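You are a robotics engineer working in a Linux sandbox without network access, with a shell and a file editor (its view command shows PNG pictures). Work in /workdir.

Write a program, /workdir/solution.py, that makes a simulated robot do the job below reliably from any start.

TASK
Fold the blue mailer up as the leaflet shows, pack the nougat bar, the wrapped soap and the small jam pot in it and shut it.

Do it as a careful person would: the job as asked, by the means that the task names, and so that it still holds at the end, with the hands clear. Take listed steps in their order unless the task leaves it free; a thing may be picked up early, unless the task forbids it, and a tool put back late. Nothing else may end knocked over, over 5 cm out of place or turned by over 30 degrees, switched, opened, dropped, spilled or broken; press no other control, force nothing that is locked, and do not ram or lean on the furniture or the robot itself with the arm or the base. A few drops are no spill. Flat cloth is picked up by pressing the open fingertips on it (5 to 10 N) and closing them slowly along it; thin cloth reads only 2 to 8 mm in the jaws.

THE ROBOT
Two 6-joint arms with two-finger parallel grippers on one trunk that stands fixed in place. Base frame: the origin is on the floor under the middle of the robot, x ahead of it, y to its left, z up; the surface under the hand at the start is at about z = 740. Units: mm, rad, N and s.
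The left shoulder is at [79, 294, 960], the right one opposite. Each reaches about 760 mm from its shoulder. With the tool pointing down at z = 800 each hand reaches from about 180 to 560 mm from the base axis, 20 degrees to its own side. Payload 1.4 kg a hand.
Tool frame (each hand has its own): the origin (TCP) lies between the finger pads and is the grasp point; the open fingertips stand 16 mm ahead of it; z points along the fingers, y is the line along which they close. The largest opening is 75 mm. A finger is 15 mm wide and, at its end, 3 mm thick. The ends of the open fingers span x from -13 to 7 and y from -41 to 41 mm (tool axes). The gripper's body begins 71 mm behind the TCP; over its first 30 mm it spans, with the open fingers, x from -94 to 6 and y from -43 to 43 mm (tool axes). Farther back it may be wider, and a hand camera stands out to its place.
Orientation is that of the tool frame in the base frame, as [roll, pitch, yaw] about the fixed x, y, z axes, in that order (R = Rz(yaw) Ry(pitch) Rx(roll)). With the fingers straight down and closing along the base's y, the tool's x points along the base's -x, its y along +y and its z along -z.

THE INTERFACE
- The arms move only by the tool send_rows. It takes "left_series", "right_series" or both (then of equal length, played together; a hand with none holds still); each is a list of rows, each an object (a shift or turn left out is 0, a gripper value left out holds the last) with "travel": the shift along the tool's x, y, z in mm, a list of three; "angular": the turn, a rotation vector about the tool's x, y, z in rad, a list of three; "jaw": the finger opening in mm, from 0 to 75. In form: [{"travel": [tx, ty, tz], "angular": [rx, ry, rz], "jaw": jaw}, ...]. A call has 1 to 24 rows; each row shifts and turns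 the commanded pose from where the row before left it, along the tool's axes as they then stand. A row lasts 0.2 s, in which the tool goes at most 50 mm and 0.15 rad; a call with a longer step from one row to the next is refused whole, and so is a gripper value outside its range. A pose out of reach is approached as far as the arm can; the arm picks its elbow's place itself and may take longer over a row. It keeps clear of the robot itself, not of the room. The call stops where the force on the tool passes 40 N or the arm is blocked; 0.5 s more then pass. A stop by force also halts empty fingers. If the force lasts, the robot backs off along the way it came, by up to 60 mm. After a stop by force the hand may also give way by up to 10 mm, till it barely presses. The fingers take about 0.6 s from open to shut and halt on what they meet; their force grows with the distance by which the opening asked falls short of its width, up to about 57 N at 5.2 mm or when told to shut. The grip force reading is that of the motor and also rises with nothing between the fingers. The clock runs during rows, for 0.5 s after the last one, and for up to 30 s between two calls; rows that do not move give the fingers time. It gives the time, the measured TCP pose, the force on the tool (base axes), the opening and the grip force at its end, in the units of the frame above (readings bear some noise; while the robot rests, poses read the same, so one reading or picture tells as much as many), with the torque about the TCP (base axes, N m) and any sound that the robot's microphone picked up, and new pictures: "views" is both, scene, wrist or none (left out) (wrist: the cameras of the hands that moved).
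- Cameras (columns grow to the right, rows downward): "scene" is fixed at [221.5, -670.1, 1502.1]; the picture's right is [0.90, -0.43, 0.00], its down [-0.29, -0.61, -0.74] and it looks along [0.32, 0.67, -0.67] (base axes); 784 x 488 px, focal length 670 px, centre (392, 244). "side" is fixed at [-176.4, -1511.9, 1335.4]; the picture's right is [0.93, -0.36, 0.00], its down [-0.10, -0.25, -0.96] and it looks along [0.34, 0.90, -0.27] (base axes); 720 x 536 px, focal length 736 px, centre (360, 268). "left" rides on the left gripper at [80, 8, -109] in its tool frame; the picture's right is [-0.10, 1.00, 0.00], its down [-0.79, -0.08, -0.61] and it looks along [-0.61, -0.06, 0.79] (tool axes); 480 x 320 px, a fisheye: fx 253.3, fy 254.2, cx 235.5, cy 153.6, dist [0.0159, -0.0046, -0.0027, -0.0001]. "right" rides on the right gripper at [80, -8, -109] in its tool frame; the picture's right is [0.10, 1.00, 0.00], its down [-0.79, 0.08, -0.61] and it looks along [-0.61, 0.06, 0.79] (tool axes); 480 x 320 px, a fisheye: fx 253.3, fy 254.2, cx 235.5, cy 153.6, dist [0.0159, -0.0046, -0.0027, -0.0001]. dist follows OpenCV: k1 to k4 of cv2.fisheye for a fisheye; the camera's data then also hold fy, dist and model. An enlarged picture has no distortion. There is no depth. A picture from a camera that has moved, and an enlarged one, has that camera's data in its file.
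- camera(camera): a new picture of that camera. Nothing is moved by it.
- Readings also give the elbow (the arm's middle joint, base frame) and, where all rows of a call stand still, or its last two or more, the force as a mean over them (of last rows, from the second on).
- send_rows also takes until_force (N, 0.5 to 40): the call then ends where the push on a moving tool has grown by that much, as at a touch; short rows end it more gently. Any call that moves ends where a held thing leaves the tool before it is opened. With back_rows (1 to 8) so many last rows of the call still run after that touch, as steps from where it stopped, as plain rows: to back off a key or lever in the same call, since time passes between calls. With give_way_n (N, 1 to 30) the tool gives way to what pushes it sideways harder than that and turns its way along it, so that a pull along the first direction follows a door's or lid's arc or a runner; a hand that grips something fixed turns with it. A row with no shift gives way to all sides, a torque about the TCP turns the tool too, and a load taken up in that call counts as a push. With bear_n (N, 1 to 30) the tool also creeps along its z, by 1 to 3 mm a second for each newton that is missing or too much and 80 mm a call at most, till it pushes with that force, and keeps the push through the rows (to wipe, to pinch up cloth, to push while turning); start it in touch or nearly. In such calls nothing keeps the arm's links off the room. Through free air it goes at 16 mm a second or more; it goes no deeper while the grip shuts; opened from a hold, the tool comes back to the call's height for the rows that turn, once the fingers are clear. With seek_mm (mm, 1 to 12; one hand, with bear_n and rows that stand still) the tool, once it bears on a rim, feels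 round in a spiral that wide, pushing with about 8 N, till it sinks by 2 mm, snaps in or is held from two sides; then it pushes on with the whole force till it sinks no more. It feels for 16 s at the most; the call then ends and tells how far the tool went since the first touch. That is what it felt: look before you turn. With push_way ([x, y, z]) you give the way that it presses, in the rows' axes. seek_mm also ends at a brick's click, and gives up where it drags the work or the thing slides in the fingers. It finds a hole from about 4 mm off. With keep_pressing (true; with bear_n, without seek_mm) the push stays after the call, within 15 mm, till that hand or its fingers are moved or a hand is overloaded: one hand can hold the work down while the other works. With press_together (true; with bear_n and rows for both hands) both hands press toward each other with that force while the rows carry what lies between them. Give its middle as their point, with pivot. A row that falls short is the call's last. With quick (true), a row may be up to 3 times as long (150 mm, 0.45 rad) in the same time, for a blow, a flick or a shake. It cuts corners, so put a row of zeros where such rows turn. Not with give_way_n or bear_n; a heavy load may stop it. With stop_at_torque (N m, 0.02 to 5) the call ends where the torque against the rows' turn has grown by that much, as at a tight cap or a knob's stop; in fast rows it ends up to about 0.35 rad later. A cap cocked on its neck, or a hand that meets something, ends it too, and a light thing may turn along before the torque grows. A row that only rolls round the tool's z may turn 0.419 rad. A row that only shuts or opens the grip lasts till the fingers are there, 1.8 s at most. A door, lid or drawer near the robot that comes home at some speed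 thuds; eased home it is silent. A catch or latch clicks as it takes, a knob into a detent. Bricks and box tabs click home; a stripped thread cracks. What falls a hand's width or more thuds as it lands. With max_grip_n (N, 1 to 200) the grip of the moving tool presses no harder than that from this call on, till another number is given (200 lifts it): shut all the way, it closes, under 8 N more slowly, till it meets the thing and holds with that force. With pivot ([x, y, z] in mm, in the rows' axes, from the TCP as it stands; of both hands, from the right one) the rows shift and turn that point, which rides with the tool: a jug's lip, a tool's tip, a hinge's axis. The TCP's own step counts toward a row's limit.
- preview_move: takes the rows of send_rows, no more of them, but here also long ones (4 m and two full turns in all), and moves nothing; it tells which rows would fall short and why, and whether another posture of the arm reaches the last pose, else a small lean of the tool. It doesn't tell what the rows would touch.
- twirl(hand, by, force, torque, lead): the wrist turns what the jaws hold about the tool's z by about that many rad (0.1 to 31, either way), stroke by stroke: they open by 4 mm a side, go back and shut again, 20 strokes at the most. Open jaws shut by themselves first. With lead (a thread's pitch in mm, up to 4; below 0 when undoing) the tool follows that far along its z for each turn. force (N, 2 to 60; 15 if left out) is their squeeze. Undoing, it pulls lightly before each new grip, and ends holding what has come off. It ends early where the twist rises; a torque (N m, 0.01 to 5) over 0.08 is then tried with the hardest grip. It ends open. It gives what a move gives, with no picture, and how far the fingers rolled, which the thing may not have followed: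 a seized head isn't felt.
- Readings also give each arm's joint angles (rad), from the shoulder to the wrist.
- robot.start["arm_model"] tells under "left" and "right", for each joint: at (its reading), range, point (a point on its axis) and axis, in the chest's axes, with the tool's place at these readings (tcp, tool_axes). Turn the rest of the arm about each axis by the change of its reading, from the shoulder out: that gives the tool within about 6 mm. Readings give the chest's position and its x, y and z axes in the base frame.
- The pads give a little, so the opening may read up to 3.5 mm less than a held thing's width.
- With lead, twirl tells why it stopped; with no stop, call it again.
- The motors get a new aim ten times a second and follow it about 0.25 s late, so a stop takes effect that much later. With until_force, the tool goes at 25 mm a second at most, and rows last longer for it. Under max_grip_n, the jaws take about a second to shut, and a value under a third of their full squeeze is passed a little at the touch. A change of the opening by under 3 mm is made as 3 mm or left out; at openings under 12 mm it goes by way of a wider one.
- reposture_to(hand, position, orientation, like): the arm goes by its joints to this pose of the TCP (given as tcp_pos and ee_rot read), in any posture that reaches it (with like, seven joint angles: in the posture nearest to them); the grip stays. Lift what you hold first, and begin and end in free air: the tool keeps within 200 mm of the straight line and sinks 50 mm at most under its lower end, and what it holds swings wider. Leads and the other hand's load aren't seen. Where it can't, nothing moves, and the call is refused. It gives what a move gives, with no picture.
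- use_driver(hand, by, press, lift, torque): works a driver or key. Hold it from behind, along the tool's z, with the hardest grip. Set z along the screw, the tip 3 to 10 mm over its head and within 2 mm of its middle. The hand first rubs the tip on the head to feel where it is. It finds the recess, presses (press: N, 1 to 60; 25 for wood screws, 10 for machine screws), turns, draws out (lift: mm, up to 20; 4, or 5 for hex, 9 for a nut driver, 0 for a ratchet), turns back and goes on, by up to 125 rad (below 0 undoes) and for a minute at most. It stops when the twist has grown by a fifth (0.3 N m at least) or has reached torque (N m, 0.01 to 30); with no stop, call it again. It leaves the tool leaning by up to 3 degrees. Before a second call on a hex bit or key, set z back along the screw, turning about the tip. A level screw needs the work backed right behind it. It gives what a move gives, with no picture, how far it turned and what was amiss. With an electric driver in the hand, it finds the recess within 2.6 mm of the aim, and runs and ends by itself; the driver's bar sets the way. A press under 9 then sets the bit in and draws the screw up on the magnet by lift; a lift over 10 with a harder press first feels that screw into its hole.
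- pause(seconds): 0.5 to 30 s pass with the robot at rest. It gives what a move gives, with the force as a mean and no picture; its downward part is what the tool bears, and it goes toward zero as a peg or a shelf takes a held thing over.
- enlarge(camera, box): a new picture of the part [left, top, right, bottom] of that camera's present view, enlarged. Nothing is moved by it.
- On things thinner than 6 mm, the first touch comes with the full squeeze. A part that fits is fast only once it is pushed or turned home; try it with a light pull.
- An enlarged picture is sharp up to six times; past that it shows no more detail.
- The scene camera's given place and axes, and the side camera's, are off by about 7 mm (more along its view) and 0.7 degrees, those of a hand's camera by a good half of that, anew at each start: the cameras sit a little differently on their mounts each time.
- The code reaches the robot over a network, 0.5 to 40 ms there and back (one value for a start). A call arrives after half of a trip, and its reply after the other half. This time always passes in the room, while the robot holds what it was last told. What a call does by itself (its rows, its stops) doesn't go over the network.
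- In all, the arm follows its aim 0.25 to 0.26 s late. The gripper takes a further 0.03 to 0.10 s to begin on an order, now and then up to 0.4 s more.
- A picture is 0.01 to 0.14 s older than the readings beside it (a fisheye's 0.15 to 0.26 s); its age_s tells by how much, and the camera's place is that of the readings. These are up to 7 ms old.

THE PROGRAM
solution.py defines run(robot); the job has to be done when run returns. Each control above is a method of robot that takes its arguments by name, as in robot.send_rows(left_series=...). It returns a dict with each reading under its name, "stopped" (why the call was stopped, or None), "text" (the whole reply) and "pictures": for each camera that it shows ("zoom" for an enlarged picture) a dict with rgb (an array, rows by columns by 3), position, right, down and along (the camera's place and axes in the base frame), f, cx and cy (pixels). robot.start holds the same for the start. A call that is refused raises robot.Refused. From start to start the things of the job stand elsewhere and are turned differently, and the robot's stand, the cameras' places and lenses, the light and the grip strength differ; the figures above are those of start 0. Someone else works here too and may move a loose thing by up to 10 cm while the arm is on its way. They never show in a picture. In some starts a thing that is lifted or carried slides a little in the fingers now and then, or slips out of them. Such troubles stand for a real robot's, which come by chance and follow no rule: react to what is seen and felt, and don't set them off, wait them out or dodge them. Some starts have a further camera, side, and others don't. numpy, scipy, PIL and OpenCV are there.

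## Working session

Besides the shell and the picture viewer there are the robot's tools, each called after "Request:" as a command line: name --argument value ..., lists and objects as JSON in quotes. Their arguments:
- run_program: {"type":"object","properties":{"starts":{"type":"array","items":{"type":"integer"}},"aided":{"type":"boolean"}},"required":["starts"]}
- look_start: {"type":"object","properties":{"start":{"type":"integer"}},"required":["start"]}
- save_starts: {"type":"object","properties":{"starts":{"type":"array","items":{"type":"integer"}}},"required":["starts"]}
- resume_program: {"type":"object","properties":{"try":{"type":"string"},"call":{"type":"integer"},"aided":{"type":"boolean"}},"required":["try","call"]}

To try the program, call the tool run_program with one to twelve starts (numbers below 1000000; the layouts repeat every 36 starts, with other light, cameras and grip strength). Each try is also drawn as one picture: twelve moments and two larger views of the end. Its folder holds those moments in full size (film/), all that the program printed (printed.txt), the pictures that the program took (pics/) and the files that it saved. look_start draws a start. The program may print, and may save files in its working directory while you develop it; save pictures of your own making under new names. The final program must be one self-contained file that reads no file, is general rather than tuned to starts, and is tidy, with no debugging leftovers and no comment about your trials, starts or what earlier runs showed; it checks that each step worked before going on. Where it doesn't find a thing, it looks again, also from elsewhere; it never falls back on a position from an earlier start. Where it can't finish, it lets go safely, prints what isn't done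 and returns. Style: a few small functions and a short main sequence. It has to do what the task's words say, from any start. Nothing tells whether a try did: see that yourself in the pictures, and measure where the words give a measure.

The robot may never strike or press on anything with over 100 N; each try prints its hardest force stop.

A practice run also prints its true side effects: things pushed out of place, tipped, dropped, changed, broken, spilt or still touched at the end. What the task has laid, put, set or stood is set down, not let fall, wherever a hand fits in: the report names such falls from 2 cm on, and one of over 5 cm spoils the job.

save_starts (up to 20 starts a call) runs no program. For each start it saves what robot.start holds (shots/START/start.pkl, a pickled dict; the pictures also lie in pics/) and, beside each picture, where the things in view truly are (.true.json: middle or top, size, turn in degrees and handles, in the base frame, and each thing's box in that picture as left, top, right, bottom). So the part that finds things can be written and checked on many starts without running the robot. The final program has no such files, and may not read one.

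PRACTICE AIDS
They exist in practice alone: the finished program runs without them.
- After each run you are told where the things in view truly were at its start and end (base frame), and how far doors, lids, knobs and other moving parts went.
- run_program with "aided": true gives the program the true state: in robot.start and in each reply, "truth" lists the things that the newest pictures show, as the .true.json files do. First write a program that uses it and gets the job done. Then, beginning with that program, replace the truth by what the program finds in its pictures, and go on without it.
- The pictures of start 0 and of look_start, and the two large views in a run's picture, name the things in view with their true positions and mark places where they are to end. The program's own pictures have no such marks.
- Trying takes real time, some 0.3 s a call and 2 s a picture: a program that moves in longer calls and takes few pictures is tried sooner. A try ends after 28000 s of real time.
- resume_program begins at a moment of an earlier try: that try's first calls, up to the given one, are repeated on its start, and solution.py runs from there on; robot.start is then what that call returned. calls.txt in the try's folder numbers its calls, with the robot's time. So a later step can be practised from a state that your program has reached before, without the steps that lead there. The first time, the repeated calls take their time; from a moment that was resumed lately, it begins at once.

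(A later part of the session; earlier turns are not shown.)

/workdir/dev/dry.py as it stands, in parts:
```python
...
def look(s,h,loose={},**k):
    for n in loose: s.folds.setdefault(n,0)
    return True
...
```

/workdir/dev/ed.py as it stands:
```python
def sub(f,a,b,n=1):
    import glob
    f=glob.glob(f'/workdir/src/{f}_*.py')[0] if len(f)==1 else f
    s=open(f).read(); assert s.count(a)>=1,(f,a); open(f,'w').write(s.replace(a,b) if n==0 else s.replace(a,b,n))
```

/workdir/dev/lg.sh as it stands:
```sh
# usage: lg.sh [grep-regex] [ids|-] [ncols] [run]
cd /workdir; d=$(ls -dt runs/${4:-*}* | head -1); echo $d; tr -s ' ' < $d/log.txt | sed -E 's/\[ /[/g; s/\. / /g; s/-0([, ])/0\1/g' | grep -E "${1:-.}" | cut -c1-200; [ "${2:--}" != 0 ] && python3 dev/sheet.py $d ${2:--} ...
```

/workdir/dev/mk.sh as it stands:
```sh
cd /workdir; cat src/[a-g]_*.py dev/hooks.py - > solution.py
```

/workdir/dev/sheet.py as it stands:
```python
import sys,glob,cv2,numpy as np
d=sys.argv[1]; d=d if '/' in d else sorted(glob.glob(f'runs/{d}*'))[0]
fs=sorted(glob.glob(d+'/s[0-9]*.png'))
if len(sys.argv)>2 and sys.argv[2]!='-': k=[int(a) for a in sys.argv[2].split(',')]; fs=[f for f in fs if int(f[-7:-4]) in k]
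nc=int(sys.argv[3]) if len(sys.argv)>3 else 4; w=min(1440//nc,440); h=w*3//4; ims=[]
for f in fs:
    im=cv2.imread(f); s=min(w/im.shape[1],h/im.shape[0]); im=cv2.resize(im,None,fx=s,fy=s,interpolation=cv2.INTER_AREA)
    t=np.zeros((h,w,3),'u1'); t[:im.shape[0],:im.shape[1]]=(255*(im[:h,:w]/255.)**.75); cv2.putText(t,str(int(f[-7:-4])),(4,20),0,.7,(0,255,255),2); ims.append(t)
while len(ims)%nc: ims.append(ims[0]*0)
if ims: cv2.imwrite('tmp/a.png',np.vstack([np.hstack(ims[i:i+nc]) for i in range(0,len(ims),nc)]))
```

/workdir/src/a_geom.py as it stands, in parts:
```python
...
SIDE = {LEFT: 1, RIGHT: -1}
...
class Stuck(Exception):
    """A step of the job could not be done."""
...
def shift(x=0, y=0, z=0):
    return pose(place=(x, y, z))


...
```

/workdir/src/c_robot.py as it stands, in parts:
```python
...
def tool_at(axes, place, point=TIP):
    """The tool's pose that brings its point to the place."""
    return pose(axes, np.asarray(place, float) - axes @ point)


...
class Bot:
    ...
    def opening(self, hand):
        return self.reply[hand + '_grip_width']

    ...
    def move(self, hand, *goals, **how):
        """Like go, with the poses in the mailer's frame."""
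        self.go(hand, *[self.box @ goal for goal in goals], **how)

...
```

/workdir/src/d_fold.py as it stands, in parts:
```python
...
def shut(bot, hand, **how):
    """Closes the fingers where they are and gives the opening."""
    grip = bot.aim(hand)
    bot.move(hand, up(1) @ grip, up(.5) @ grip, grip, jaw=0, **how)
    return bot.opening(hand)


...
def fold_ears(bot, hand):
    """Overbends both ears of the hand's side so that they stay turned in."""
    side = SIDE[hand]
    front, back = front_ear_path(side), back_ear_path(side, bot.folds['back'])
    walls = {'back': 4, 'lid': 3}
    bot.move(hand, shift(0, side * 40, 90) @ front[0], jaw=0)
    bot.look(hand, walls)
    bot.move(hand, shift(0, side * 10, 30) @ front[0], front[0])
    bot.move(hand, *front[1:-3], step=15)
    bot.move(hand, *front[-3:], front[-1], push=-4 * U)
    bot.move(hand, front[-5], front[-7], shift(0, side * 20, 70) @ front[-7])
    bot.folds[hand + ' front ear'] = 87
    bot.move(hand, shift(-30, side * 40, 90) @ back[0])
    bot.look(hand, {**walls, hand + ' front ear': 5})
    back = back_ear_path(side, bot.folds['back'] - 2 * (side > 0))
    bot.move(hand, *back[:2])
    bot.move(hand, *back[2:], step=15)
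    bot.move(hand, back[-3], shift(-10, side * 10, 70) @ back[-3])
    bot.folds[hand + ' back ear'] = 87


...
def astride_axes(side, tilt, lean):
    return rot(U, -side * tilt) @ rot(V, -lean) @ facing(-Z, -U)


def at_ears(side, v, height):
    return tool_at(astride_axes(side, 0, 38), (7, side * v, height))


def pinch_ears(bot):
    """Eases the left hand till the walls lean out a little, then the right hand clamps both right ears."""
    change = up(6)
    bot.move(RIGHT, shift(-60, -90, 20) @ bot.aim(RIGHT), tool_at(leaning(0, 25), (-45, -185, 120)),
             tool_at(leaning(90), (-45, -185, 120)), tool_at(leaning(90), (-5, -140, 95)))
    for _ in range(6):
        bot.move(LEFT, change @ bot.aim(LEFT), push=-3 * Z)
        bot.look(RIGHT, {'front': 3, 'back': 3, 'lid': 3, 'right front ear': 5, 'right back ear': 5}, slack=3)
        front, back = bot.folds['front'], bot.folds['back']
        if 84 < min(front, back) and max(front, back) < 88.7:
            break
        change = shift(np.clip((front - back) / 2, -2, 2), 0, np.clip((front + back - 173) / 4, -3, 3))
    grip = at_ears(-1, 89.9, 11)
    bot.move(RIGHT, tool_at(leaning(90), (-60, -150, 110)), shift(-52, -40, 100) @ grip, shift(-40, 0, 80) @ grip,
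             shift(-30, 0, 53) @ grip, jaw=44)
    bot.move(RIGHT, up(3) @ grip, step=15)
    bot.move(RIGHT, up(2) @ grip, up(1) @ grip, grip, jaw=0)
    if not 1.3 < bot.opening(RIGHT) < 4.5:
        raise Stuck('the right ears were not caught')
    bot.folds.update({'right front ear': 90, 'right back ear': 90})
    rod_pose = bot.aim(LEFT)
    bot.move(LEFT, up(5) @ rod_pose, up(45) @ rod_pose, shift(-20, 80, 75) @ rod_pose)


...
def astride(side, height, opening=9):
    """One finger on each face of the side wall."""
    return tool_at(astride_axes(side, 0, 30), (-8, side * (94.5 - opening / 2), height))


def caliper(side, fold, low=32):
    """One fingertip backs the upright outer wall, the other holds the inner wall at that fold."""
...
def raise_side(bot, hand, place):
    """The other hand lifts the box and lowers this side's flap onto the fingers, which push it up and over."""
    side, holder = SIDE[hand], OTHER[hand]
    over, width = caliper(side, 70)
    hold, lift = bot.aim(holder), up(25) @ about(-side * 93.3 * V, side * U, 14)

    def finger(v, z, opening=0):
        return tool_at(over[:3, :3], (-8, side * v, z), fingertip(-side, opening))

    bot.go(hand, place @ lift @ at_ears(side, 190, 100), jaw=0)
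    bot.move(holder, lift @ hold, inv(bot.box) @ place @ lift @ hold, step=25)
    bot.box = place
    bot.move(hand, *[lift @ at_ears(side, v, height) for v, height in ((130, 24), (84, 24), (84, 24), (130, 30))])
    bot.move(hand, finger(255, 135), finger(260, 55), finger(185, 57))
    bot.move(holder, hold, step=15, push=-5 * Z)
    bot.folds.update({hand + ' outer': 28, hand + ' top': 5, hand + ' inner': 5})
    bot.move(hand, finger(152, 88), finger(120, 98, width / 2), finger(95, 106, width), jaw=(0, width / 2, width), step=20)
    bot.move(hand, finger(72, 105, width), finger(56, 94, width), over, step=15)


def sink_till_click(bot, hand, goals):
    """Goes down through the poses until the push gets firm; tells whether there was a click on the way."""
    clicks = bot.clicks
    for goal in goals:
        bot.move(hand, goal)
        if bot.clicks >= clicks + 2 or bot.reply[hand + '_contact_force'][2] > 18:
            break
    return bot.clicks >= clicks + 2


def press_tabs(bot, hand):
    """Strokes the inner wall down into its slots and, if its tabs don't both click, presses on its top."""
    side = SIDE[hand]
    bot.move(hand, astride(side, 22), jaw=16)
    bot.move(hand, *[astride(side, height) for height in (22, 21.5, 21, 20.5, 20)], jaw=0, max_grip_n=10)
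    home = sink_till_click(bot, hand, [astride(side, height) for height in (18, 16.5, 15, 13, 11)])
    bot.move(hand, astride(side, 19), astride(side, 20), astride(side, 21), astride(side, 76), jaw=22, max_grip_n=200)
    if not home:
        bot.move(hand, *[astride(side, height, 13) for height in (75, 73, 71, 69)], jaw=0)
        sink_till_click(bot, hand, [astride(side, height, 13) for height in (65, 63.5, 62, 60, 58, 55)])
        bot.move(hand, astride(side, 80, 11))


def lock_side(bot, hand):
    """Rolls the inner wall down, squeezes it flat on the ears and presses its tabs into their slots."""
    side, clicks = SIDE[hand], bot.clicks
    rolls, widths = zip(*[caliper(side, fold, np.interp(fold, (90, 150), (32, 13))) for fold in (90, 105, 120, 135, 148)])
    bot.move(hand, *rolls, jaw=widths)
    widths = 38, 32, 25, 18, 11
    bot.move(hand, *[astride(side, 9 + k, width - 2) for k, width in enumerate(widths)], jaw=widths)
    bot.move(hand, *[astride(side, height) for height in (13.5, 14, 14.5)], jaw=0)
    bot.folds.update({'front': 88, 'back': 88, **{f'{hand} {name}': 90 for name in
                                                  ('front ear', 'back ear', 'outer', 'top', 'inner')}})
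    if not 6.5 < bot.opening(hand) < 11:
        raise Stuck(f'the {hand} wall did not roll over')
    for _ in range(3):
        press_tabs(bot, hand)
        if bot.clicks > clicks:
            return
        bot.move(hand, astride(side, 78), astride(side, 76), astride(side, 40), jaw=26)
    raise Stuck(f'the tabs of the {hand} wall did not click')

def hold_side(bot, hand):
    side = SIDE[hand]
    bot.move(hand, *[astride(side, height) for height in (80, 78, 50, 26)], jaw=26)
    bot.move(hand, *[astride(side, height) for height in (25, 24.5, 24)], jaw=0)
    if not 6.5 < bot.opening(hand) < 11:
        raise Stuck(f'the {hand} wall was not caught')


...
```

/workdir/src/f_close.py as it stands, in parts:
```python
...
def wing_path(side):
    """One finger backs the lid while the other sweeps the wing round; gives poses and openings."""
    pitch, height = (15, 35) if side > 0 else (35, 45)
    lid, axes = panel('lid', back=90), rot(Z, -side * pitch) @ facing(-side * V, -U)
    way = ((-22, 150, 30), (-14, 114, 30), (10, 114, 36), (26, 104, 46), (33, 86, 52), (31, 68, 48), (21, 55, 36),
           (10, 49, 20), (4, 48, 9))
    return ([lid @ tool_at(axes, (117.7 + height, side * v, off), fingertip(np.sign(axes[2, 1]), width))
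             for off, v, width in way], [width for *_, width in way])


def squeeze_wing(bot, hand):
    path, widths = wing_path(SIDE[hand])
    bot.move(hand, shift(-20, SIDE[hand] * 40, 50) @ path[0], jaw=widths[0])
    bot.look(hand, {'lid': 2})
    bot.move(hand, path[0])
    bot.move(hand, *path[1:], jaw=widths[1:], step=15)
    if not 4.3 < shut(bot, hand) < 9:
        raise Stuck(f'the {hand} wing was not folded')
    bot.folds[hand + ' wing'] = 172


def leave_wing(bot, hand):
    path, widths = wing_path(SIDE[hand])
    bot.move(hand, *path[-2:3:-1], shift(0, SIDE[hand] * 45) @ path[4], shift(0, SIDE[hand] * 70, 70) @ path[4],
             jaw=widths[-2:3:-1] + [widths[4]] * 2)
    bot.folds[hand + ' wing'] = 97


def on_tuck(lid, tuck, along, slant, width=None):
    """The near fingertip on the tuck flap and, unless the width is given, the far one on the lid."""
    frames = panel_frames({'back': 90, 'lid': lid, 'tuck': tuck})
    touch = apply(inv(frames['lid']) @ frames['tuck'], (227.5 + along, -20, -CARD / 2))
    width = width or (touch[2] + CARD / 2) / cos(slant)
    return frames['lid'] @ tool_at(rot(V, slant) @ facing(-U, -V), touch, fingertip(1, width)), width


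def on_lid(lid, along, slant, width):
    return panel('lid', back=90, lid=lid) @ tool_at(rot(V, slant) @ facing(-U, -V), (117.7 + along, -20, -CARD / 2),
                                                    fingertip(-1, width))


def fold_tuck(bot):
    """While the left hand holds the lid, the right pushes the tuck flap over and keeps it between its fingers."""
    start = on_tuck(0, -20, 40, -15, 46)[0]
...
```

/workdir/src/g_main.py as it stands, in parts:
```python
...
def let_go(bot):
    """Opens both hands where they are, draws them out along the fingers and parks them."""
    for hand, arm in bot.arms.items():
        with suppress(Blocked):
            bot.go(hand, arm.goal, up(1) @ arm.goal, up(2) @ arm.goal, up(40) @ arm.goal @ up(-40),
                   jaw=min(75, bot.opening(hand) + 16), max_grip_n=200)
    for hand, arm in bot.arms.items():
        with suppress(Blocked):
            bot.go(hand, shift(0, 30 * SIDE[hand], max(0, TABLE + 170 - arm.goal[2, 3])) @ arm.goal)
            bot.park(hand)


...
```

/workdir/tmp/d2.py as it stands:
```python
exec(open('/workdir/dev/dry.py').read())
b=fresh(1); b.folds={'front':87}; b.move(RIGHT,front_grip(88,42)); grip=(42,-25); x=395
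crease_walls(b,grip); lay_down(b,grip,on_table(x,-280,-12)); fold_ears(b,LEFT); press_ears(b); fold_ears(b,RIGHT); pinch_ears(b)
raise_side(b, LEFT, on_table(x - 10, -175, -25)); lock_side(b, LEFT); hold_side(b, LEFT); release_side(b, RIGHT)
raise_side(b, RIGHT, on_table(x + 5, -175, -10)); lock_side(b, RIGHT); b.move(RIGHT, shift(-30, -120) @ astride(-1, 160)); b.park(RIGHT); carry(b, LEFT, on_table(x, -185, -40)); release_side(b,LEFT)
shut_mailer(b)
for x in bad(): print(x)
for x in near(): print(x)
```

```bash
cd /workdir; sh dev/lg.sh '' 0 4 062_start9 | sed -n '/SAVED press_ears/,/FAIL/p' | cut -c1-170; sh dev/lg.sh '' 0 4 062_start0 | sed -n '/SAVED pinch_ears/,/SAVED pack_goods/p' | cut -c1-170
```

```text
SAVED press_ears at call 123
124 l 204 press_ears to 38,73,96 e 1,3,-1 F -6,3,3 w 0.0 | lfe=87 bw=59 [406,-278,0] y-11 t0
125 l 205 press_ears to 38,73,63 e -4,2,-4 F -6,3,10 w 0.0 | lbe=94 lfe=87 bw=62 [406,-278,0] y-11 t0
126 l 207 press_ears to 0,73,47 e 3,3,-4 F 4,0,7 w 0.0 | lfe=81 [406,-278,0] y-11 t0
127 l 208 press_ears to 0,73,48 e 0,5,-12 F 0,3,21 w 0.0 | lfe=81 [406,-278,0] y-11 t0
128 r 209 press_ears to -62,-54,33 e 1,0,-1 F 0,-1,-2 w 40.3 | lfe=81 [406,-278,1] y-11 t0
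129 r 211 press_ears to -63,-135,118 e 2,1,-1 F 3,-3,-1 w 40.3 | lfe=81 [406,-278,0] y-11 t0
SAVED fold_ears_right at call 129
130 r 212 fold_ears to -77,-149,125 e 1,2,-1 F 4,0,-1 w 0.0 | lfe=81 [406,-278,1] y-11 t0
 LOOK 10 r fold_ears n=148/243 d [-2 0 -3 1 -3 -0.] box 400,-282,-11.0 b=89.1(90.6) l=2.0(0.1) | 406,-279,1] y-11 t0
133 r 214 fold_ears to -77,-109,35 e 1,1,1 F -1,-1,2 w 0.0 | lfe=81 [406,-279,1] y-11 t0
134 r 217 fold_ears to -29,-69,35 e 4,-3,0 F -1,0,2 w 0.0 | rfe=152 lfe=78 lbe=87 [410,-281,1] y-8 t0
135 r 219 fold_ears to -44,-63,35 e -2,-2,-2 F 4,-3,2 w 0.0 | rfe=172 lfe=75 lbe=84 [405,-282,0] y-11 t0
136 r 221 fold_ears to -12,-115,105 e 1,1,-2 F 1,0,-3 w 0.0 | lfe=75 lbe=84 [405,-282,1] y-11 t0
137 r 225 fold_ears to 48,-212,120 e 0,0,-1 F -4,4,1 w 0.0 | lfe=75 lbe=83 [405,-282,1] y-11 t0
 LOOK 11 r fold_ears n=113/118 d [0 0 -2 0 -3 -0.] box 399,-285,-11.7 b=91.3(91.8) l=1.0(0.1) rfe=87.0(?) | 405,-282,1] y-11 t0
140 r 228 fold_ears to 72,-124,30 e 0,0,-1 F 4,-3,-2 w 0.0 | lfe=75 lbe=83 [405,-282,1] y-11 t0
141 r 232 fold_ears to 51,-52,30 e -4,0,-4 F -5,0,3 w 0.0 | rbe=172 lfe=74 lbe=82 bw=92 [405,-283,1] y-11 t0
142 r 233 fold_ears to 28,-65,100 e 1,0,-3 F 0,1,-3 w 0.0 | lfe=73 lbe=82 bw=92 [405,-283,1] y-11 t0
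SAVED pinch_ears at call 142
144 r 240 pinch_ears to -5,-140,95 e 1,1,0 F -5,0,1 w 0.0 | lfe=73 lbe=81 [405,-284,1] y-11 t0
145 l 241 pinch_ears to -3,78,55 e 0,2,-7 F -4,3,5 w 0.0 | lfe=74 lbe=81 [405,-284,0] y-11 t0
 LOOK 12 r pinch_ears n=125/243 d [0 0 3 0 -3 1.] box 399,-288,-10.8 f=86.0(?) b=85.1(?) l=-0.4(?) rfe=87.5(90.9) rbe=87.1(88.8) | 405,-284,0] y-11 t0
148 r 247 pinch_ears to -23,-90,64 e 1,0,0 F -1,1,3 w 43.5 | lfe=75 lbe=82 fw=86 [405,-284,0] y-11 t0
149 r 249 pinch_ears to 7,-90,14 e 0,1,-1 F -3,0,2 w 43.5 | lfe=75 lbe=82 fw=86 [405,-284,0] y-11 t0
150 r 250 pinch_ears to 7,-90,11 e 0,1,1 F -5,0,9 w 2.0 | lfe=75 lbe=82 fw=86 [405,-284,0] y-10 t0
151 l 252 pinch_ears to -22,161,129 e 1,1,-1 F 5,-3,-5 w 0.0 | fw=86 bw=78 lfe=75 [405,-284,0] y-10 t0
SAVED raise_side_left at call 151
152 l 255 raise_side to 10,258,192 e 0,1,0 F 6,-4,1 w 0.0 | fw=86 bw=78 lbe=82 lfe=75 [407,-284,0] y-10 t0
153 r 257 raise_side to -51,17,36 e -1,-1,-2 F 0,-2,-2 w 2.0 | fw=86 bw=78 [388,-173,43] y-24 t14
154 l 260 raise_side to 7,116,108 e -1,3,-2 F 7,-4,0 w 0.0 | fw=86 [387,-174,42] y-24 t13
155 l 263 raise_side to -8,185,57 e -1,4,-1 F 7,1,-3 w 0.0 | fw=86 bw=78 [386,-177,41] y-24 t13
156 r 264 raise_side to 7,-90,11 e 1,1,1 F -10,-3,24 w 2.3 | liw=8 rfe=94 rbe=94 lwt=9 low=26 fw=86 bw=78 lfe=87 [389,-172,2] y-23 t1
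157 l 266 raise_side to -8,119,80 e 0,3,0 F 0,3,2 w 69.3 | rfe=94 rbe=94 liw=6 lwt=7 low=84 fw=86 [389,-172,2] y-23 t1
158 l 268 raise_side to -8,71,58 e 1,4,1 F -4,4,3 w 69.3 | lwt=53 liw=13 rfe=94 rbe=94 lbe=94 fw=86 [390,-172,1] y-23 t1
SAVED lock_side_left at call 158
159 l 269 lock_side to -8,77,17 e 7,0,8 F -3,3,7 w 34.5 | lwt=58 rfe=94 rbe=93 lbe=93 fw=87 bw=78 [390,-173,0] y-23 t0
 TEXT 160 stopped in row 6 (left hand): the held thing left the tool; the commanded pose is now the measured one
162 l 273 lock_side to -8,90,13 e 7,-3,3 F -3,1,1 w 12.2 | liw=123 rfe=93 lwt=52 rbe=93 fw=87 [390,-174,1] y-23 t0
163 l 274 lock_side to -8,90,15 e 7,-1,2 F 5,-2,0 w 8.4 | liw=123 rfe=93 lwt=56 rbe=93 fw=87 [390,-174,1] y-23 t0
164 l 276 press_tabs to -8,90,22 e 5,-2,-1 F 4,-2,-4 w 14.8 | liw=122 rfe=93 lwt=50 rbe=92 fw=87 [389,-172,2] y-22 t1
165 l 277 press_tabs to -8,90,20 e 3,-2,0 F 0,1,0 w 12.2 | liw=122 rfe=93 lwt=52 rbe=92 fw=88 [389,-172,2] y-22 t1
166 l 278 sink_till_click to -8,90,18 e 4,-1,1 F -1,0,-1 w 12.2 | liw=122 rfe=93 lwt=53 rbe=92 fw=88 [389,-172,2] y-22 t1
167 l 279 sink_till_click to -8,90,17 e 3,-1,2 F 7,-4,0 w 11.9 | liw=122 rfe=93 lwt=54 rbe=92 fw=88 [388,-172,1] y-22 t0
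168 l 280 sink_till_click to -8,90,15 e 3,0,2 F -2,1,1 w 10.1 | liw=122 rfe=92 lwt=56 [389,-172,1] y-22 t0
169 l 281 sink_till_click to -8,90,13 e 3,0,3 F -3,2,3 w 9.9 | liw=122 rfe=92 lwt=56 [389,-172,1] y-22 t0
170 l 282 sink_till_click to -8,90,11 e 3,0,5 F -4,3,6 w 9.9 | liw=121 rfe=92 lwt=57 [389,-172,0] y-22 t0
171 l 283 press_tabs to -8,90,76 e -3,2,-3 F -4,2,-1 w 22.0 | lwt=32 rfe=92 liw=73 low=81 [389,-171,2] y-22 t1
172 l 285 press_tabs to -8,88,69 e -2,2,0 F -1,1,2 w 0.0 | liw=80 rfe=92 lwt=35 lfe=87 low=58 [389,-171,1] y-23 t0
173 l 285 sink_till_click to -8,88,65 e -2,2,2 F 1,0,4 w 0.0 | liw=81 lwt=35 lfe=87 low=58 [389,-171,0] y-23 t0
174 l 286 sink_till_click to -8,88,64 e -2,2,3 F 1,-1,6 w 0.0 | liw=81 lwt=35 lfe=87 low=58 [389,-171,0] y-23 t0
175 l 287 sink_till_click to -8,88,62 e -2,1,4 F 1,-1,7 w 0.0 | liw=81 lwt=35 lfe=87 low=59 [389,-171,0] y-23 t0
176 l 288 sink_till_click to -8,88,60 e -1,1,5 F -9,3,10 w 0.0 | liw=81 lwt=35 lfe=87 low=60 lbe=94 [389,-171,0] y-23 t0
177 l 289 sink_till_click to -8,88,58 e -1,1,7 F -5,2,10 w 0.0 | liw=81 lwt=35 lfe=87 low=61 lbe=96 [389,-171,0] y-23 t0
178 l 289 sink_till_click to -8,88,55 e -1,0,9 F -3,0,15 w 0.0 | liw=81 lwt=35 lfe=87 low=62 lbe=98 [389,-171,0] y-23 t0
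179 l 290 press_tabs to -8,89,80 e -3,1,-3 F -1,1,-3 w 0.0 | liw=74 lwt=33 lfe=87 low=54 [389,-171,1] y-23 t0
180 l 291 lock_side to -8,90,40 e 8,-5,20 F -10,1,28 w 26.1 | liw=81 lwt=34 lfe=87 low=65 lbe=105 [394,-173,0] y-26 t0
 TEXT 181 stopped in row 1 (left hand): the force on the tool passed its limit at 45 N (the readings are from after the stop); the commanded pose is now the mea
181 l 292 press_tabs to 9,85,64 e 0,0,0 F -3,1,11 w 16.2 | liw=76 lwt=38 lfe=87 low=66 lbe=109 [398,-176,1] y-28 t0
FAIL Blocked('the left hand met something')
SAVED pinch_ears at call 145
147 r 240 pinch_ears to -5,-140,95 e -6,1,-6 F -5,0,0 w 0.0 | lfe=78 lbe=86 rbe=98 [386,-284,1] y-15 t0
148 l 242 pinch_ears to -4,78,54 e -1,3,-5 F -3,1,3 w 0.0 | lfe=77 lbe=85 rbe=86 fw=86 [386,-284,0] y-15 t0
 LOOK 11 r pinch_ears n=125/244 d [0 0 3 0 -1 0.] box 396,-286,-15.1 f=86.2(86.0) b=87.3(?) l=0.1(?) rfe=87.1(90.2) rbe=84.4(86.0) | 386,-284,0] y-15 t0
151 r 247 pinch_ears to -23,-90,64 e -3,2,-3 F -1,0,1 w 44.3 | lfe=77 lbe=86 rbe=86 fw=86 [386,-284,0] y-15 t0
152 r 249 pinch_ears to 7,-90,14 e -4,3,-3 F -2,0,3 w 44.3 | lfe=77 rbe=86 lbe=86 fw=86 [386,-284,0] y-15 t0
153 r 250 pinch_ears to 7,-90,11 e -3,2,-1 F -4,-1,12 w 2.2 | lfe=77 lbe=85 fw=86 [386,-285,0] y-15 t0
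154 l 252 pinch_ears to -23,160,128 e 2,-1,1 F 4,-2,-5 w 0.0 | fw=86 bw=87 lfe=77 [386,-285,1] y-15 t0
SAVED raise_side_left at call 154
155 l 255 raise_side to -5,257,191 e 0,-1,0 F -5,3,-1 w 0.0 | fw=86 bw=87 lbe=85 [387,-285,1] y-15 t0
156 r 257 raise_side to -48,12,36 e -3,2,-2 F 2,1,-4 w 2.2 | fw=86 bw=87 [374,-175,47] y-25 t15
157 l 260 raise_side to 7,116,108 e 0,-1,0 F 5,-3,-1 w 0.0 | lfe=87 [374,-175,46] y-25 t15
158 l 263 raise_side to -8,185,57 e 1,-2,-1 F 3,1,-2 w 0.0 | low=5 fw=86 bw=87 [373,-178,45] y-25 t14
159 r 264 raise_side to 7,-90,11 e -3,3,0 F -6,-5,16 w 2.2 | liw=8 lwt=9 low=31 lfe=87 fw=86 [378,-172,4] y-25 t2
160 l 266 raise_side to -8,119,80 e 1,-1,0 F -3,2,1 w 69.5 | lwt=7 liw=5 fw=86 [379,-172,3] y-25 t2
161 l 267 raise_side to -8,71,58 e 5,6,4 F -4,4,3 w 69.5 | lwt=56 liw=12 fw=86 [379,-173,2] y-26 t1
SAVED lock_side_left at call 161
162 l 269 lock_side to -8,77,17 e 7,2,7 F -3,3,4 w 36.4 | liw=45 lwt=99 fw=86 bw=87 [379,-176,0] y-26 t0
 TEXT 163 stopped in row 6 (left hand): the held thing left the tool; the commanded pose is now the measured one
165 l 273 lock_side to -8,90,13 e 6,-1,4 F -2,2,1 w 10.8 | liw=109 rfe=93 lwt=70 rbe=92 fw=86 [378,-179,1] y-25 t0
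166 l 275 lock_side to -8,90,15 e 5,-1,3 F 3,-1,0 w 8.6 | liw=109 rfe=93 lwt=71 rbe=93 fw=86 [378,-179,0] y-25 t0
167 l 275 press_tabs to -8,90,22 e -1,0,-1 F 6,-3,-4 w 15.5 | liw=105 rfe=93 lwt=74 rbe=93 fw=86 [378,-179,0] y-25 t0
168 l 277 press_tabs to -8,90,20 e -2,0,0 F 1,1,1 w 8.6 | liw=105 rfe=93 lwt=76 rbe=93 fw=86 [378,-179,0] y-25 t0
169 l 278 sink_till_click to -8,90,18 e -2,1,1 F -5,3,3 w 8.6 | liw=105 rfe=93 lwt=76 rbe=93 fw=86 [378,-179,0] y-25 t0
170 l 279 sink_till_click to -8,90,17 e -2,1,3 F -4,3,5 w 8.6 | liw=105 rfe=93 lwt=76 rbe=93 fw=86 [378,-179,0] y-25 t0
171 l 279 sink_till_click to -8,90,15 e -2,1,4 F -1,1,8 w 8.6 | liw=105 rfe=93 lwt=76 rbe=92 fw=86 [378,-179,0] y-25 t0
172 l 280 sink_till_click to -8,90,13 e -2,1,6 F -5,3,10 w 8.6 | liw=105 rfe=92 lwt=76 rbe=92 fw=86 [378,-179,0] y-25 t0
173 l 281 sink_till_click to -8,90,11 e -2,1,7 F -5,3,14 w 8.6 | liw=105 rfe=92 lwt=76 rbe=92 fw=86 [378,-179,0] y-25 t0
174 l 282 press_tabs to -8,90,76 e -2,0,-3 F 2,-1,-2 w 21.6 | rfe=93 lwt=76 rbe=92 liw=103 fw=86 [378,-179,0] y-25 t0
175 l 284 press_tabs to -8,88,69 e -2,0,1 F -3,1,1 w 0.0 | lwt=76 rfe=93 rbe=92 liw=103 fw=86 [378,-179,0] y-25 t0
 TEXT 176 heard: click, click
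176 l 284 sink_till_click to -8,88,65 e -1,1,2 F -5,2,6 w 0.0 | lwt=81 rfe=93 rbe=92 liw=99 fw=86 [378,-179,0] y-25 t0
177 l 285 press_tabs to -8,89,80 e 0,0,-3 F 0,0,-2 w 0.0 | rfe=93 lwt=81 rbe=92 liw=99 fw=86 [378,-179,0] y-25 t0
178 l 287 hold_side to -8,90,26 e -1,1,3 F 4,-2,-1 w 25.9 | liw=99 lwt=81 rfe=93 rbe=92 fw=86 [378,-179,0] y-25 t0
179 l 288 hold_side to -8,90,24 e -2,1,4 F -5,2,5 w 8.6 | liw=100 lwt=81 rfe=93 rbe=93 fw=86 [378,-179,0] y-25 t0
180 r 290 release_side to -3,-180,111 e -2,2,-2 F 2,0,-1 w 28.1 | liw=100 lwt=81 fw=86 bw=87 [378,-179,0] y-25 t0
SAVED raise_side_right at call 180
181 r 291 raise_side to 61,-144,191 e 0,2,-7 F -3,-2,-2 w 0.0 | liw=100 lwt=81 fw=86 bw=87 [378,-179,0] y-25 t0
182 l 293 raise_side to -19,97,49 e -2,1,-2 F 1,-2,0 w 8.6 | liw=100 lwt=81 fw=86 bw=87 [393,-176,40] y-11 t13
183 r 295 raise_side to 7,-116,108 e 0,2,0 F 3,2,-1 w 0.0 | liw=100 lwt=81 rbe=86 [393,-176,40] y-10 t13
184 r 298 raise_side to -8,-185,57 e 1,-1,0 F 3,-4,-2 w 0.0 | liw=100 lwt=81 row=5 fw=87 bw=87 [395,-174,40] y-10 t13
185 l 300 raise_side to -8,90,24 e -3,1,2 F -5,5,12 w 8.6 | liw=100 lwt=81 riw=8 rwt=9 row=30 fw=87 [394,-179,1] y-10 t0
186 r 301 raise_side to -8,-119,80 e 0,-1,0 F 0,-2,2 w 69.1 | liw=100 lwt=81 riw=6 rwt=7 [394,-180,0] y-10 t0
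187 r 303 raise_side to -8,-71,58 e 3,-3,0 F 1,-4,4 w 69.1 | rwt=59 liw=100 lwt=81 riw=12 [396,-178,0] y-10 t0
SAVED lock_side_right at call 187
188 r 305 lock_side to -8,-77,17 e 6,-1,2 F 0,-1,5 w 36.4 | riw=48 liw=100 lwt=81 rwt=99 fw=87 [396,-177,0] y-10 t0
 TEXT 189 stopped in row 6 (right hand): the held thing left the tool; the commanded pose is now the measured one
191 r 309 lock_side to -8,-90,13 e 2,0,0 F 1,-1,-3 w 10.8 | liw=99 riw=102 lwt=81 rwt=77 fw=87 [396,-177,0] y-10 t0
192 r 310 lock_side to -8,-90,15 e 1,-1,0 F 2,1,-3 w 8.6 | liw=99 riw=102 lwt=81 rwt=78 fw=87 [395,-177,1] y-10 t0
193 r 312 press_tabs to -8,-90,22 e 0,1,-1 F 1,0,-2 w 16.6 | liw=99 riw=101 lwt=81 rwt=78 fw=87 [395,-177,0] y-10 t0
 TEXT 194 heard: click, click
194 r 314 press_tabs to -8,-90,20 e 0,-1,1 F -5,-2,6 w 9.0 | liw=99 riw=100 lwt=81 rwt=80 [395,-177,0] y-10 t0
195 r 314 sink_till_click to -8,-90,18 e 0,-2,3 F -5,-2,17 w 9.0 | liw=99 riw=100 lwt=81 rwt=80 [395,-177,0] y-10 t0
196 r 315 sink_till_click to -8,-90,17 e 0,-1,4 F -10,-3,24 w 9.0 | liw=99 riw=100 lwt=81 rwt=80 [395,-177,0] y-10 t0
197 r 316 press_tabs to -8,-90,76 e 1,-1,-1 F 1,-1,-3 w 22.0 | liw=99 lwt=81 rwt=80 riw=99 [395,-177,0] y-10 t0
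198 r 318 press_tabs to -8,-88,69 e 0,0,1 F 0,1,2 w 0.0 | liw=99 lwt=81 rwt=80 riw=99 [395,-177,0] y-10 t0
199 r 319 sink_till_click to -8,-88,65 e -1,0,1 F -1,-1,5 w 0.0 | liw=99 lwt=81 rwt=80 riw=99 [395,-177,0] y-10 t0
200 r 319 sink_till_click to -8,-88,64 e -1,0,2 F -2,-1,10 w 0.0 | liw=99 lwt=81 rwt=82 riw=98 [395,-177,0] y-10 t0
201 r 320 sink_till_click to -8,-88,62 e -1,0,3 F -3,-1,12 w 0.0 | liw=99 lwt=81 rwt=84 riw=95 [395,-177,0] y-10 t0
202 r 321 sink_till_click to -8,-88,60 e -1,0,4 F -5,-2,15 w 0.0 | liw=99 lwt=81 rwt=93 riw=87 [395,-177,0] y-10 t0
203 r 322 sink_till_click to -8,-88,58 e -1,0,5 F -7,-2,24 w 0.0 | liw=99 lwt=81 rwt=94 riw=86 [395,-177,0] y-10 t0
204 r 322 press_tabs to -8,-89,80 e 0,1,0 F 1,0,-3 w 0.0 | liw=99 lwt=81 rwt=93 riw=86 [395,-177,0] y-10 t0
205 r 324 fold_tray to -38,-210,160 e -1,3,1 F 0,1,-4 w 0.0 | liw=99 lwt=81 rwt=93 [395,-177,0] y-10 t0
206 r 325 fold_tray to -69,-241,209 e 0,0,0 F -4,0,-3 w 0.0 | liw=99 lwt=81 riw=86 [395,-177,0] y-10 t0
207 l 327 carry to 35,71,30 e 0,0,-2 F -6,4,0 w 8.6 | liw=100 lwt=81 riw=86 [389,-192,1] y-40 t0
208 l 328 carry to -8,90,24 e 0,0,1 F 1,-1,14 w 8.6 | liw=100 lwt=81 riw=86 [389,-192,0] y-40 t0
SAVED pack_goods at call 208
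```

```bash
cd /workdir; sh dev/lg.sh '' 0 4 062_start0 | sed -n '/SAVED shut_mailer/,/FAIL/p' | cut -c1-170;  sh dev/lg.sh '' 0 4 060_start1 | sed -n '/SAVED shut_mailer/,$p' | cut -c1-170
```

```text
SAVED shut_mailer at call 269
270 l 434 shut_mailer to -447,399,207 e -1,0,0 F 1,1,-1 w 36.4 | rwt=93 riw=86 [383,-193,0] y-38 t0
271 r 436 shut_mailer to -28,-110,130 e 1,0,1 F -2,-2,0 w 25.9 | rwt=93 riw=86 lwt=81 [383,-193,0] y-38 t0
 LOOK 15 r shut_mailer n=200/292 d [0 0 1 1 -4 0.] box 391,-194,-38.0 l=2.0(0.1) | 383,-193,0] y-38 t0
274 r 439 hold_side to -8,-90,26 e 1,0,2 F 0,1,2 w 25.9 | riw=86 rwt=93 liw=98 [383,-193,0] y-38 t0
275 r 440 hold_side to -8,-90,24 e 1,0,4 F -3,-3,17 w 8.6 | riw=87 rwt=93 liw=98 [383,-193,0] y-38 t0
276 r 442 carry to -21,14,29 e -1,-3,0 F -1,-4,1 w 8.6 | riw=87 rwt=93 liw=98 [382,-84,1] y-1 t0
277 r 443 carry to -8,-90,24 e -2,-2,3 F -9,-3,24 w 8.6 | riw=87 rwt=93 liw=98 [383,-83,0] y-1 t0
278 l 447 squeeze_wing to 74,190,146 e 0,0,2 F 4,2,-1 w 30.2 | riw=87 rwt=93 lwt=81 [383,-83,0] y-1 t0
 LOOK 16 l squeeze_wing n=62/102 d [-1 -1 -4 1 -1 0.] box 392,-81,-1.1 l=2.0(0.1) | 383,-83,0] y-1 t0
281 l 450 squeeze_wing to 93,150,96 e 0,0,2 F -5,0,2 w 30.2 | riw=87 rwt=94 lwt=81 [383,-83,0] y-1 t0
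282 l 453 squeeze_wing to 57,48,96 e -3,0,-2 F 1,0,1 w 25.2 | llw=159 riw=87 rwt=94 lwt=81 liw=98 [382,-83,0] y0 t0
283 l 455 squeeze_wing to 57,48,96 e -2,0,-2 F -5,2,1 w 7.9 | llw=172 riw=87 rwt=94 lwt=81 liw=98 [383,-83,0] y0 t0
284 r 457 release_side to -17,-179,124 e 2,1,-1 F -3,0,-1 w 27.7 | llw=172 lwt=81 liw=98 rwt=92 [384,-84,1] y1 t0
285 l 458 shut_mailer to 57,48,96 e -2,1,-5 F 1,0,8 w 7.6 | llw=172 lwt=81 liw=98 rwt=92 [384,-84,0] y1 t0
286 r 461 squeeze_wing to 73,-190,156 e -1,0,1 F -6,3,0 w 30.6 | llw=172 lwt=81 liw=98 [384,-84,0] y1 t0
 LOOK 17 r squeeze_wing n=133/194 d [1 0 7 1 0 1.] box 393,-81,1.0 l=2.1(0.4) | 384,-84,0] y1 t0
289 r 464 squeeze_wing to 93,-150,106 e -1,-1,0 F -4,2,1 w 30.6 | llw=172 lwt=81 liw=98 [384,-84,0] y1 t0
290 r 467 squeeze_wing to 57,-48,106 e 2,-6,0 F 4,-10,3 w 8.6 | llw=172 rlw=16 lwt=81 liw=98 rwt=92 riw=87 [381,-68,3] y-4 t2
291 r 468 squeeze_wing to 57,-48,106 e 2,-5,0 F -2,-4,2 w 0.0 | llw=172 rlw=16 lwt=81 liw=98 rwt=92 riw=87 [382,-68,3] y-4 t2
FAIL Stuck('the right wing was not folded')
SAVED shut_mailer at call 234
235 l 377 shut_mailer to -405,332,207 e -2,0,1 F 2,2,0 w 36.5 | rwt=82 riw=98 lwt=81 liw=99 [386,-187,0] y-39 t0
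236 r 379 shut_mailer to -28,-110,130 e -1,1,0 F 0,0,3 w 25.9 | rwt=82 riw=98 lwt=81 liw=99 [386,-187,0] y-39 t0
 LOOK 5 r shut_mailer n=193/301 d [0 0 2 2 -4 0.] box 387,-187,-38.7 l=2.1(0.1) | 386,-187,0] y-39 t0
239 r 382 hold_side to -8,-90,26 e 0,-1,1 F 0,0,3 w 25.9 | riw=98 rwt=82 liw=99 lwt=81 [386,-187,0] y-39 t0
240 r 383 hold_side to -8,-90,24 e 0,-1,2 F -2,-2,11 w 8.6 | riw=98 rwt=82 liw=99 lwt=81 [384,-189,1] y-39 t0
241 r 386 carry to -17,9,29 e 0,-4,-1 F -1,-3,-3 w 8.6 | riw=98 rwt=82 liw=99 lwt=81 [384,-87,1] y-1 t1
242 r 386 carry to -8,-90,24 e -2,-2,2 F -5,-3,20 w 8.6 | riw=98 rwt=82 liw=99 lwt=81 [386,-86,0] y-1 t0
243 l 390 squeeze_wing to 74,190,146 e -2,2,0 F -7,-2,2 w 29.3 | riw=98 rwt=82 lwt=81 liw=99 [386,-86,0] y-1 t0
 LOOK 6 l squeeze_wing n=53/108 d [0 -1 -1 -1 -6 -1.] box 386,-86,-0.2 l=2.1(0.1) | 386,-86,0] y-1 t0
246 l 393 squeeze_wing to 93,150,96 e -2,1,1 F 3,0,0 w 29.3 | riw=98 rwt=82 lwt=81 liw=99 [386,-86,0] y-1 t0
247 l 396 squeeze_wing to 57,48,96 e -5,2,-1 F -5,3,2 w 30.7 | llw=150 riw=98 rwt=83 lwt=81 liw=99 [385,-85,0] y0 t0
248 l 398 squeeze_wing to 57,48,96 e -2,2,-1 F 1,0,1 w 7.4 | llw=172 riw=98 rwt=83 lwt=81 liw=99 [386,-85,0] y0 t0
249 r 401 release_side to -17,-174,125 e 0,-1,-1 F 0,0,-2 w 27.6 | llw=172 lwt=81 liw=99 rwt=82 [386,-86,0] y0 t0
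250 l 402 shut_mailer to 57,48,96 e -3,2,-4 F 1,0,9 w 7.2 | llw=172 lwt=81 liw=99 rwt=82 [386,-86,0] y0 t0
251 r 405 squeeze_wing to 73,-190,156 e -1,0,0 F -6,4,0 w 30.7 | llw=172 lwt=81 liw=99 rwt=82 [386,-86,0] y0 t0
 LOOK 7 r squeeze_wing n=121/200 d [1 0 4 2 2 1.] box 388,-84,0.8 l=2.3(0.5) | 386,-86,0] y0 t0
254 r 408 squeeze_wing to 94,-150,106 e -1,0,1 F -1,1,1 w 30.7 | llw=172 lwt=81 liw=99 rwt=82 [386,-86,0] y0 t0
255 r 411 squeeze_wing to 57,-48,106 e -3,-8,-3 F 0,-6,1 w 8.2 | rlw=170 llw=172 lwt=81 rwt=82 liw=99 riw=97 [387,-86,1] y1 t0
256 r 412 squeeze_wing to 57,-48,106 e -3,-7,-4 F -3,-8,1 w 5.8 | rlw=172 llw=172 lwt=81 rwt=82 liw=99 riw=97 [387,-86,1] y1 t0
257 r 414 leave_wing to 50,-156,176 e -1,2,-1 F -4,2,-1 w 51.6 | llw=172 lwt=81 liw=99 rlw=93 rwt=82 [387,-86,0] y1 t0
SAVED fold_tuck at call 257
258 r 417 fold_tuck to 94,-20,214 e 0,1,1 F -6,-6,-3 w 45.6 | llw=172 lwt=81 liw=99 rlw=93 rwt=82 [387,-86,0] y1 t0
259 r 419 fold_tuck to 52,-20,211 e -3,0,-3 F 8,2,5 w 45.1 | llw=172 tf=30 lwt=81 liw=99 rlw=93 rwt=82 [385,-86,0] y0 t0
260 r 420 fold_tuck to 40,-20,191 e -6,0,-4 F 1,-1,4 w 45.1 | llw=172 tf=68 lwt=81 liw=99 rlw=93 rwt=82 [385,-86,0] y0 t0
261 r 421 fold_tuck to 45,-20,167 e -8,-1,-5 F -5,-2,2 w 45.6 | llw=172 tf=102 lwt=81 liw=99 rlw=93 rwt=82 [385,-86,0] y0 t0
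262 r 422 fold_tuck to 42,-20,157 e -4,-1,-1 F 4,2,7 w 30.7 | llw=172 tf=117 lwt=81 rlw=93 liw=99 rwt=82 [386,-87,0] y0 t0
263 l 425 leave_wing to 50,156,166 e -4,3,-2 F -1,-1,-3 w 51.8 | tf=117 rlw=93 llw=122 rwt=82 lwt=81 riw=97 liw=99 [386,-87,0] y0 t0
SAVED lower_lid at call 263
264 r 427 lower_lid to -6,-20,112 e -5,-1,-1 F 3,3,7 w 43.2 | tf=116 l=41 rlw=93 rwt=82 llw=108 riw=97 lwt=81 liw=99 [386,-87,0] y0 t0
265 r 429 lower_lid to -22,-20,81 e -5,-1,-4 F 3,3,1 w 43.0 | tf=114 l=69 rlw=93 rwt=82 riw=97 llw=103 lwt=81 liw=99 [387,-87,0] y0 t0
266 r 431 lower_lid to -43,-20,59 e 4,0,-2 F -1,-2,4 w 70.3 | rlw=93 rwt=82 riw=97 llw=103 lwt=81 [388,-87,0] y0 t0
267 r 433 lower_lid to -43,-20,149 e 0,-1,-1 F -1,0,-2 w 70.3 | rwt=82 lwt=81 rlw=93 riw=97 llw=103 liw=99 [388,-87,0] y0 t0
 SNAP 8 rwt=82 lwt=81 rlw=93 riw=97 llw=103 liw=99 [388,-87,0] y0 t0
 SNAP 9 rwt=82 lwt=81 rlw=93 riw=97 llw=103 liw=99 [388,-87,0] y0 t0
```

```bash
cd /workdir; cat > tmp/e.py <<'E'
exec(open('dev/ed.py').read())
sub('d',"""    bot.move(hand, *front[-3:], front[-1], push=-4 * U)""","""    bot.move(hand, *front[-3:], shift(-2) @ front[-1], push=-4.5 * U)""")
sub('d',"""def at_ears(side, v, height):
    return tool_at(astride_axes(side, 0, 38), (7, side * v, height))""","""def at_ears(side, u, v, height):
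    return tool_at(astride_axes(side, 0, 38), (u, side * v, height))""")
sub('d',"grip = at_ears(-1, 89.9, 11)","grip = at_ears(-1, 10.5, 89.9, 13)")
sub('d',"lift @ at_ears(side, 190, 100)","lift @ at_ears(side, 7, 190, 100)")
sub('d',"""    bot.move(hand, *[lift @ at_ears(side, v, height) for v, height in ((130, 24), (84, 24), (84, 24), (130, 30))])
""","""    pokes = [(u, v, 24) for u in (20, -8) for v in (125, 85, 85, 125)]
    bot.move(hand, *[lift @ at_ears(side, *poke) for poke in pokes])
""")
s=open('src/d_fold.py').read()
a=s.index('def sink_till_click'); b=s.index('def hold_side')
s=s[:a]+'''def sink_till_click(bot, hand, goals):
    """Goes down through the poses until both tabs have clicked or the push gets firm."""
    for goal in goals:
        if bot.clicks < 2:
            bot.move(hand, goal)
            if bot.reply[hand + '_contact_force'][2] > 18:
                break


def press_tabs(bot, hand):
    """Strokes the inner wall down into its slots and, if its tabs don't both click, presses on its top."""
    side = SIDE[hand]
    bot.move(hand, astride(side, 22), jaw=16)
    bot.move(hand, *[astride(side, height) for height in (22, 21.5, 21, 20.5, 20)], jaw=0, max_grip_n=10)
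    sink_till_click(bot, hand, [astride(side, height) for height in (18, 16.5, 15, 13, 11)])
    bot.move(hand, astride(side, 19), astride(side, 20), astride(side, 21), astride(side, 76), jaw=22, max_grip_n=200)
    if bot.clicks < 2:
        bot.move(hand, *[astride(side, height, 13) for height in (75, 73, 71, 69)], jaw=0)
        sink_till_click(bot, hand, [astride(side, height, 13) for height in (65, 63.5, 62, 60, 58, 55)])
        bot.move(hand, astride(side, 80, 11))


def lock_side(bot, hand):
    """Rolls the inner wall down, squeezes it flat on the ears and presses its tabs into their slots."""
    side, bot.clicks = SIDE[hand], 0
    rolls, widths = zip(*[caliper(side, fold, np.interp(fold, (90, 150), (32, 13))) for fold in (90, 105, 120, 135, 148)])
    bot.move(hand, *rolls, jaw=widths)
    widths = 38, 32, 25, 18, 11
    bot.move(hand, *[astride(side, 9 + k, width - 2) for k, width in enumerate(widths)], jaw=widths)
    bot.move(hand, *[astride(side, height) for height in (13.5, 14, 14.5)], jaw=0)
    bot.folds.update({'front': 88, 'back': 88, **{f'{hand} {name}': 90 for name in
                                                  ('front ear', 'back ear', 'outer', 'top', 'inner')}})
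    if not 6.5 < bot.opening(hand) < 11:
        raise Stuck(f'the {hand} wall did not roll over')
    for _ in range(3):
        press_tabs(bot, hand)
        if bot.clicks:
            return
        bot.move(hand, astride(side, 78), astride(side, 76), astride(side, 40), jaw=26)
    raise Stuck(f'the tabs of the {hand} wall did not click')


'''+s[b:]
open('src/d_fold.py','w').write(s)
sub('f',"""(10, 114, 36), (26, 104, 46), (33, 86, 52), (31, 68, 48), (21, 55, 36),""","""(20, 114, 44), (37, 104, 56), (40, 87, 58), (33, 68, 50), (21, 55, 36),""")
s=open('src/f_close.py').read()
a=s.index('def squeeze_wing'); b=s.index('def on_tuck')
s=s[:a]+'''def leave_wing(bot, hand):
    path, widths = wing_path(SIDE[hand])
    bot.move(hand, *path[-2:3:-1], shift(0, SIDE[hand] * 45) @ path[4], shift(0, SIDE[hand] * 70, 70) @ path[4],
             jaw=widths[-2:3:-1] + [widths[4]] * 2)


def squeeze_wing(bot, hand):
    """Overbends the wing so that it stays turned in; ends with wing and lid between the fingers."""
    path, widths = wing_path(SIDE[hand])
    for _ in range(3):
        bot.move(hand, shift(-20, SIDE[hand] * 40, 50) @ path[0], jaw=widths[0], max_grip_n=200)
        bot.look(hand, {'lid': 2})
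        bot.move(hand, path[0])
        bot.move(hand, *path[1:], jaw=widths[1:], step=15)
        if 4.3 < shut(bot, hand) < 9:
            bot.folds[hand + ' wing'] = 172
            return
        bot.move(hand, path[-1], path[-2], shift(0, SIDE[hand] * 110) @ path[-2], jaw=24, step=15)
    raise Stuck(f'the {hand} wing was not folded')


'''+s[b:]
open('src/f_close.py','w').write(s)
sub('f',"""             jaw=widths[-2:3:-1] + [widths[4]] * 2)
""","""             jaw=widths[-2:3:-1] + [widths[4]] * 2)
    bot.folds[hand + ' wing'] = 97
""")
sub('g',"bot.opening(hand) + 16","bot.opening(hand) + 28")
E
python3 tmp/e.py; python3 tmp/d2.py; sh dev/mk.sh <<'E'
run=whole
E
```

```text
(('park', 186, 'l'), (np.float64(0.09), 'q4'))
(('lay_down', 187, 'r'), (np.float64(0.06), 'q3'))
(('lay_down', 188, 'r'), (np.float64(0.11), 'q3'))
(('fold_ears', 230, 'r'), (np.float64(0.1), 'q6'))
(('release_side', 385, 'r'), (np.float64(0.08), 'body'))
(('squeeze_wing', 24, 'r'), (np.float64(0.09), 'q4'))
(('crease_walls', 159, 'l'), (0, 'left inner'))
(('shut', 20, 'l'), (0, 'left inner'))
(('crease_walls', 166, 'l'), (0, 'left inner'))
(('crease_walls', 167, 'l'), (0, 'left inner'))
(('crease_walls', 168, 'l'), (0, 'left inner'))
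(('crease_walls', 170, 'l'), (0, 'left inner'))
(('crease_walls', 171, 'l'), (0, 'left inner'))
(('fold_ears', 240, 'l'), (11, 'left inner'))
(('fold_ears', 241, 'l'), (0, 'left wing'))
(('fold_ears', 242, 'l'), (5, 'left front ear'))
(('press_ears', 254, 'l'), (11, 'left inner'))
(('press_ears', 255, 'l'), (0, 'left inner'))
(('press_ears', 256, 'l'), (0, 'left outer'))
(('fold_ears', 237, 'r'), (9, 'tuck'))
(('fold_ears', 241, 'r'), (0, 'front'))
(('fold_ears', 242, 'r'), (3, 'right wing'))
(('pinch_ears', 277, 'l'), (0, 'left outer'))
(('pinch_ears', 286, 'r'), (8, 'right wing'))
(('pinch_ears', 287, 'r'), (7, 'right front ear'))
(('raise_side', 322, 'r'), (8, 'right wing'))
(('raise_side', 325, 'l'), (0, 'tuck'))
(('raise_side', 327, 'r'), (4, 'right front ear'))
(('raise_side', 330, 'l'), (11, 'left wing'))
(('lock_side', 359, 'l'), (8, 'front'))
(('lock_side', 361, 'l'), (4, 'front'))
(('lock_side', 362, 'l'), (7, 'front'))
(('press_tabs', 348, 'l'), (11, 'left top'))
(('release_side', 385, 'r'), (4, 'right front ear'))
(('raise_side', 325, 'r'), (8, 'tuck'))
(('raise_side', 327, 'l'), (8, 'front'))
(('lock_side', 359, 'r'), (10, 'front'))
(('lock_side', 361, 'r'), (6, 'front'))
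(('lock_side', 362, 'r'), (9, 'front'))
(('press_tabs', 348, 'r'), (11, 'right top'))
(('carry', 392, 'l'), (0, 'left wing'))
(('carry', 394, 'l'), (9, 'front'))
(('carry', 392, 'r'), (9, 'lid'))
(('squeeze_wing', 27, 'l'), (0, 'left wing'))
(('squeeze_wing', 27, 'r'), (0, 'right wing'))
(('shut', 20, 'r'), (0, 'tuck'))
(('leave_wing', 15, 'r'), (0, 'tuck'))
(('fold_tuck', 54, 'r'), (3, 'tuck'))
(('fold_tuck', 57, 'r'), (0, 'tuck'))
(('lower_lid', 64, 'r'), (0, 'tuck'))
```

```bash
cd /workdir; tail -3 solution.py; grep -n "pokes\|def slide_blank\|def squeeze_wing\|bot.clicks = \|bot.clicks =" solution.py; python3 -c "import ast;ast.parse(open('solution.py').read())"; ls runs | tail -3
```

```text
    try: _run(Counter(robot))
    except Exception: log('CRASH',traceback.format_exc())
run=whole
721:def slide_blank(bot, place):
997:    pokes = [(u, v, 24) for u in (20, -8) for v in (125, 85, 85, 125)]
998:    bot.move(hand, *[lift @ at_ears(side, *poke) for poke in pokes])
1030:    side, bot.clicks = SIDE[hand], 0
1296:def squeeze_wing(bot, hand):
062_start24
062_start27
062_start9
```

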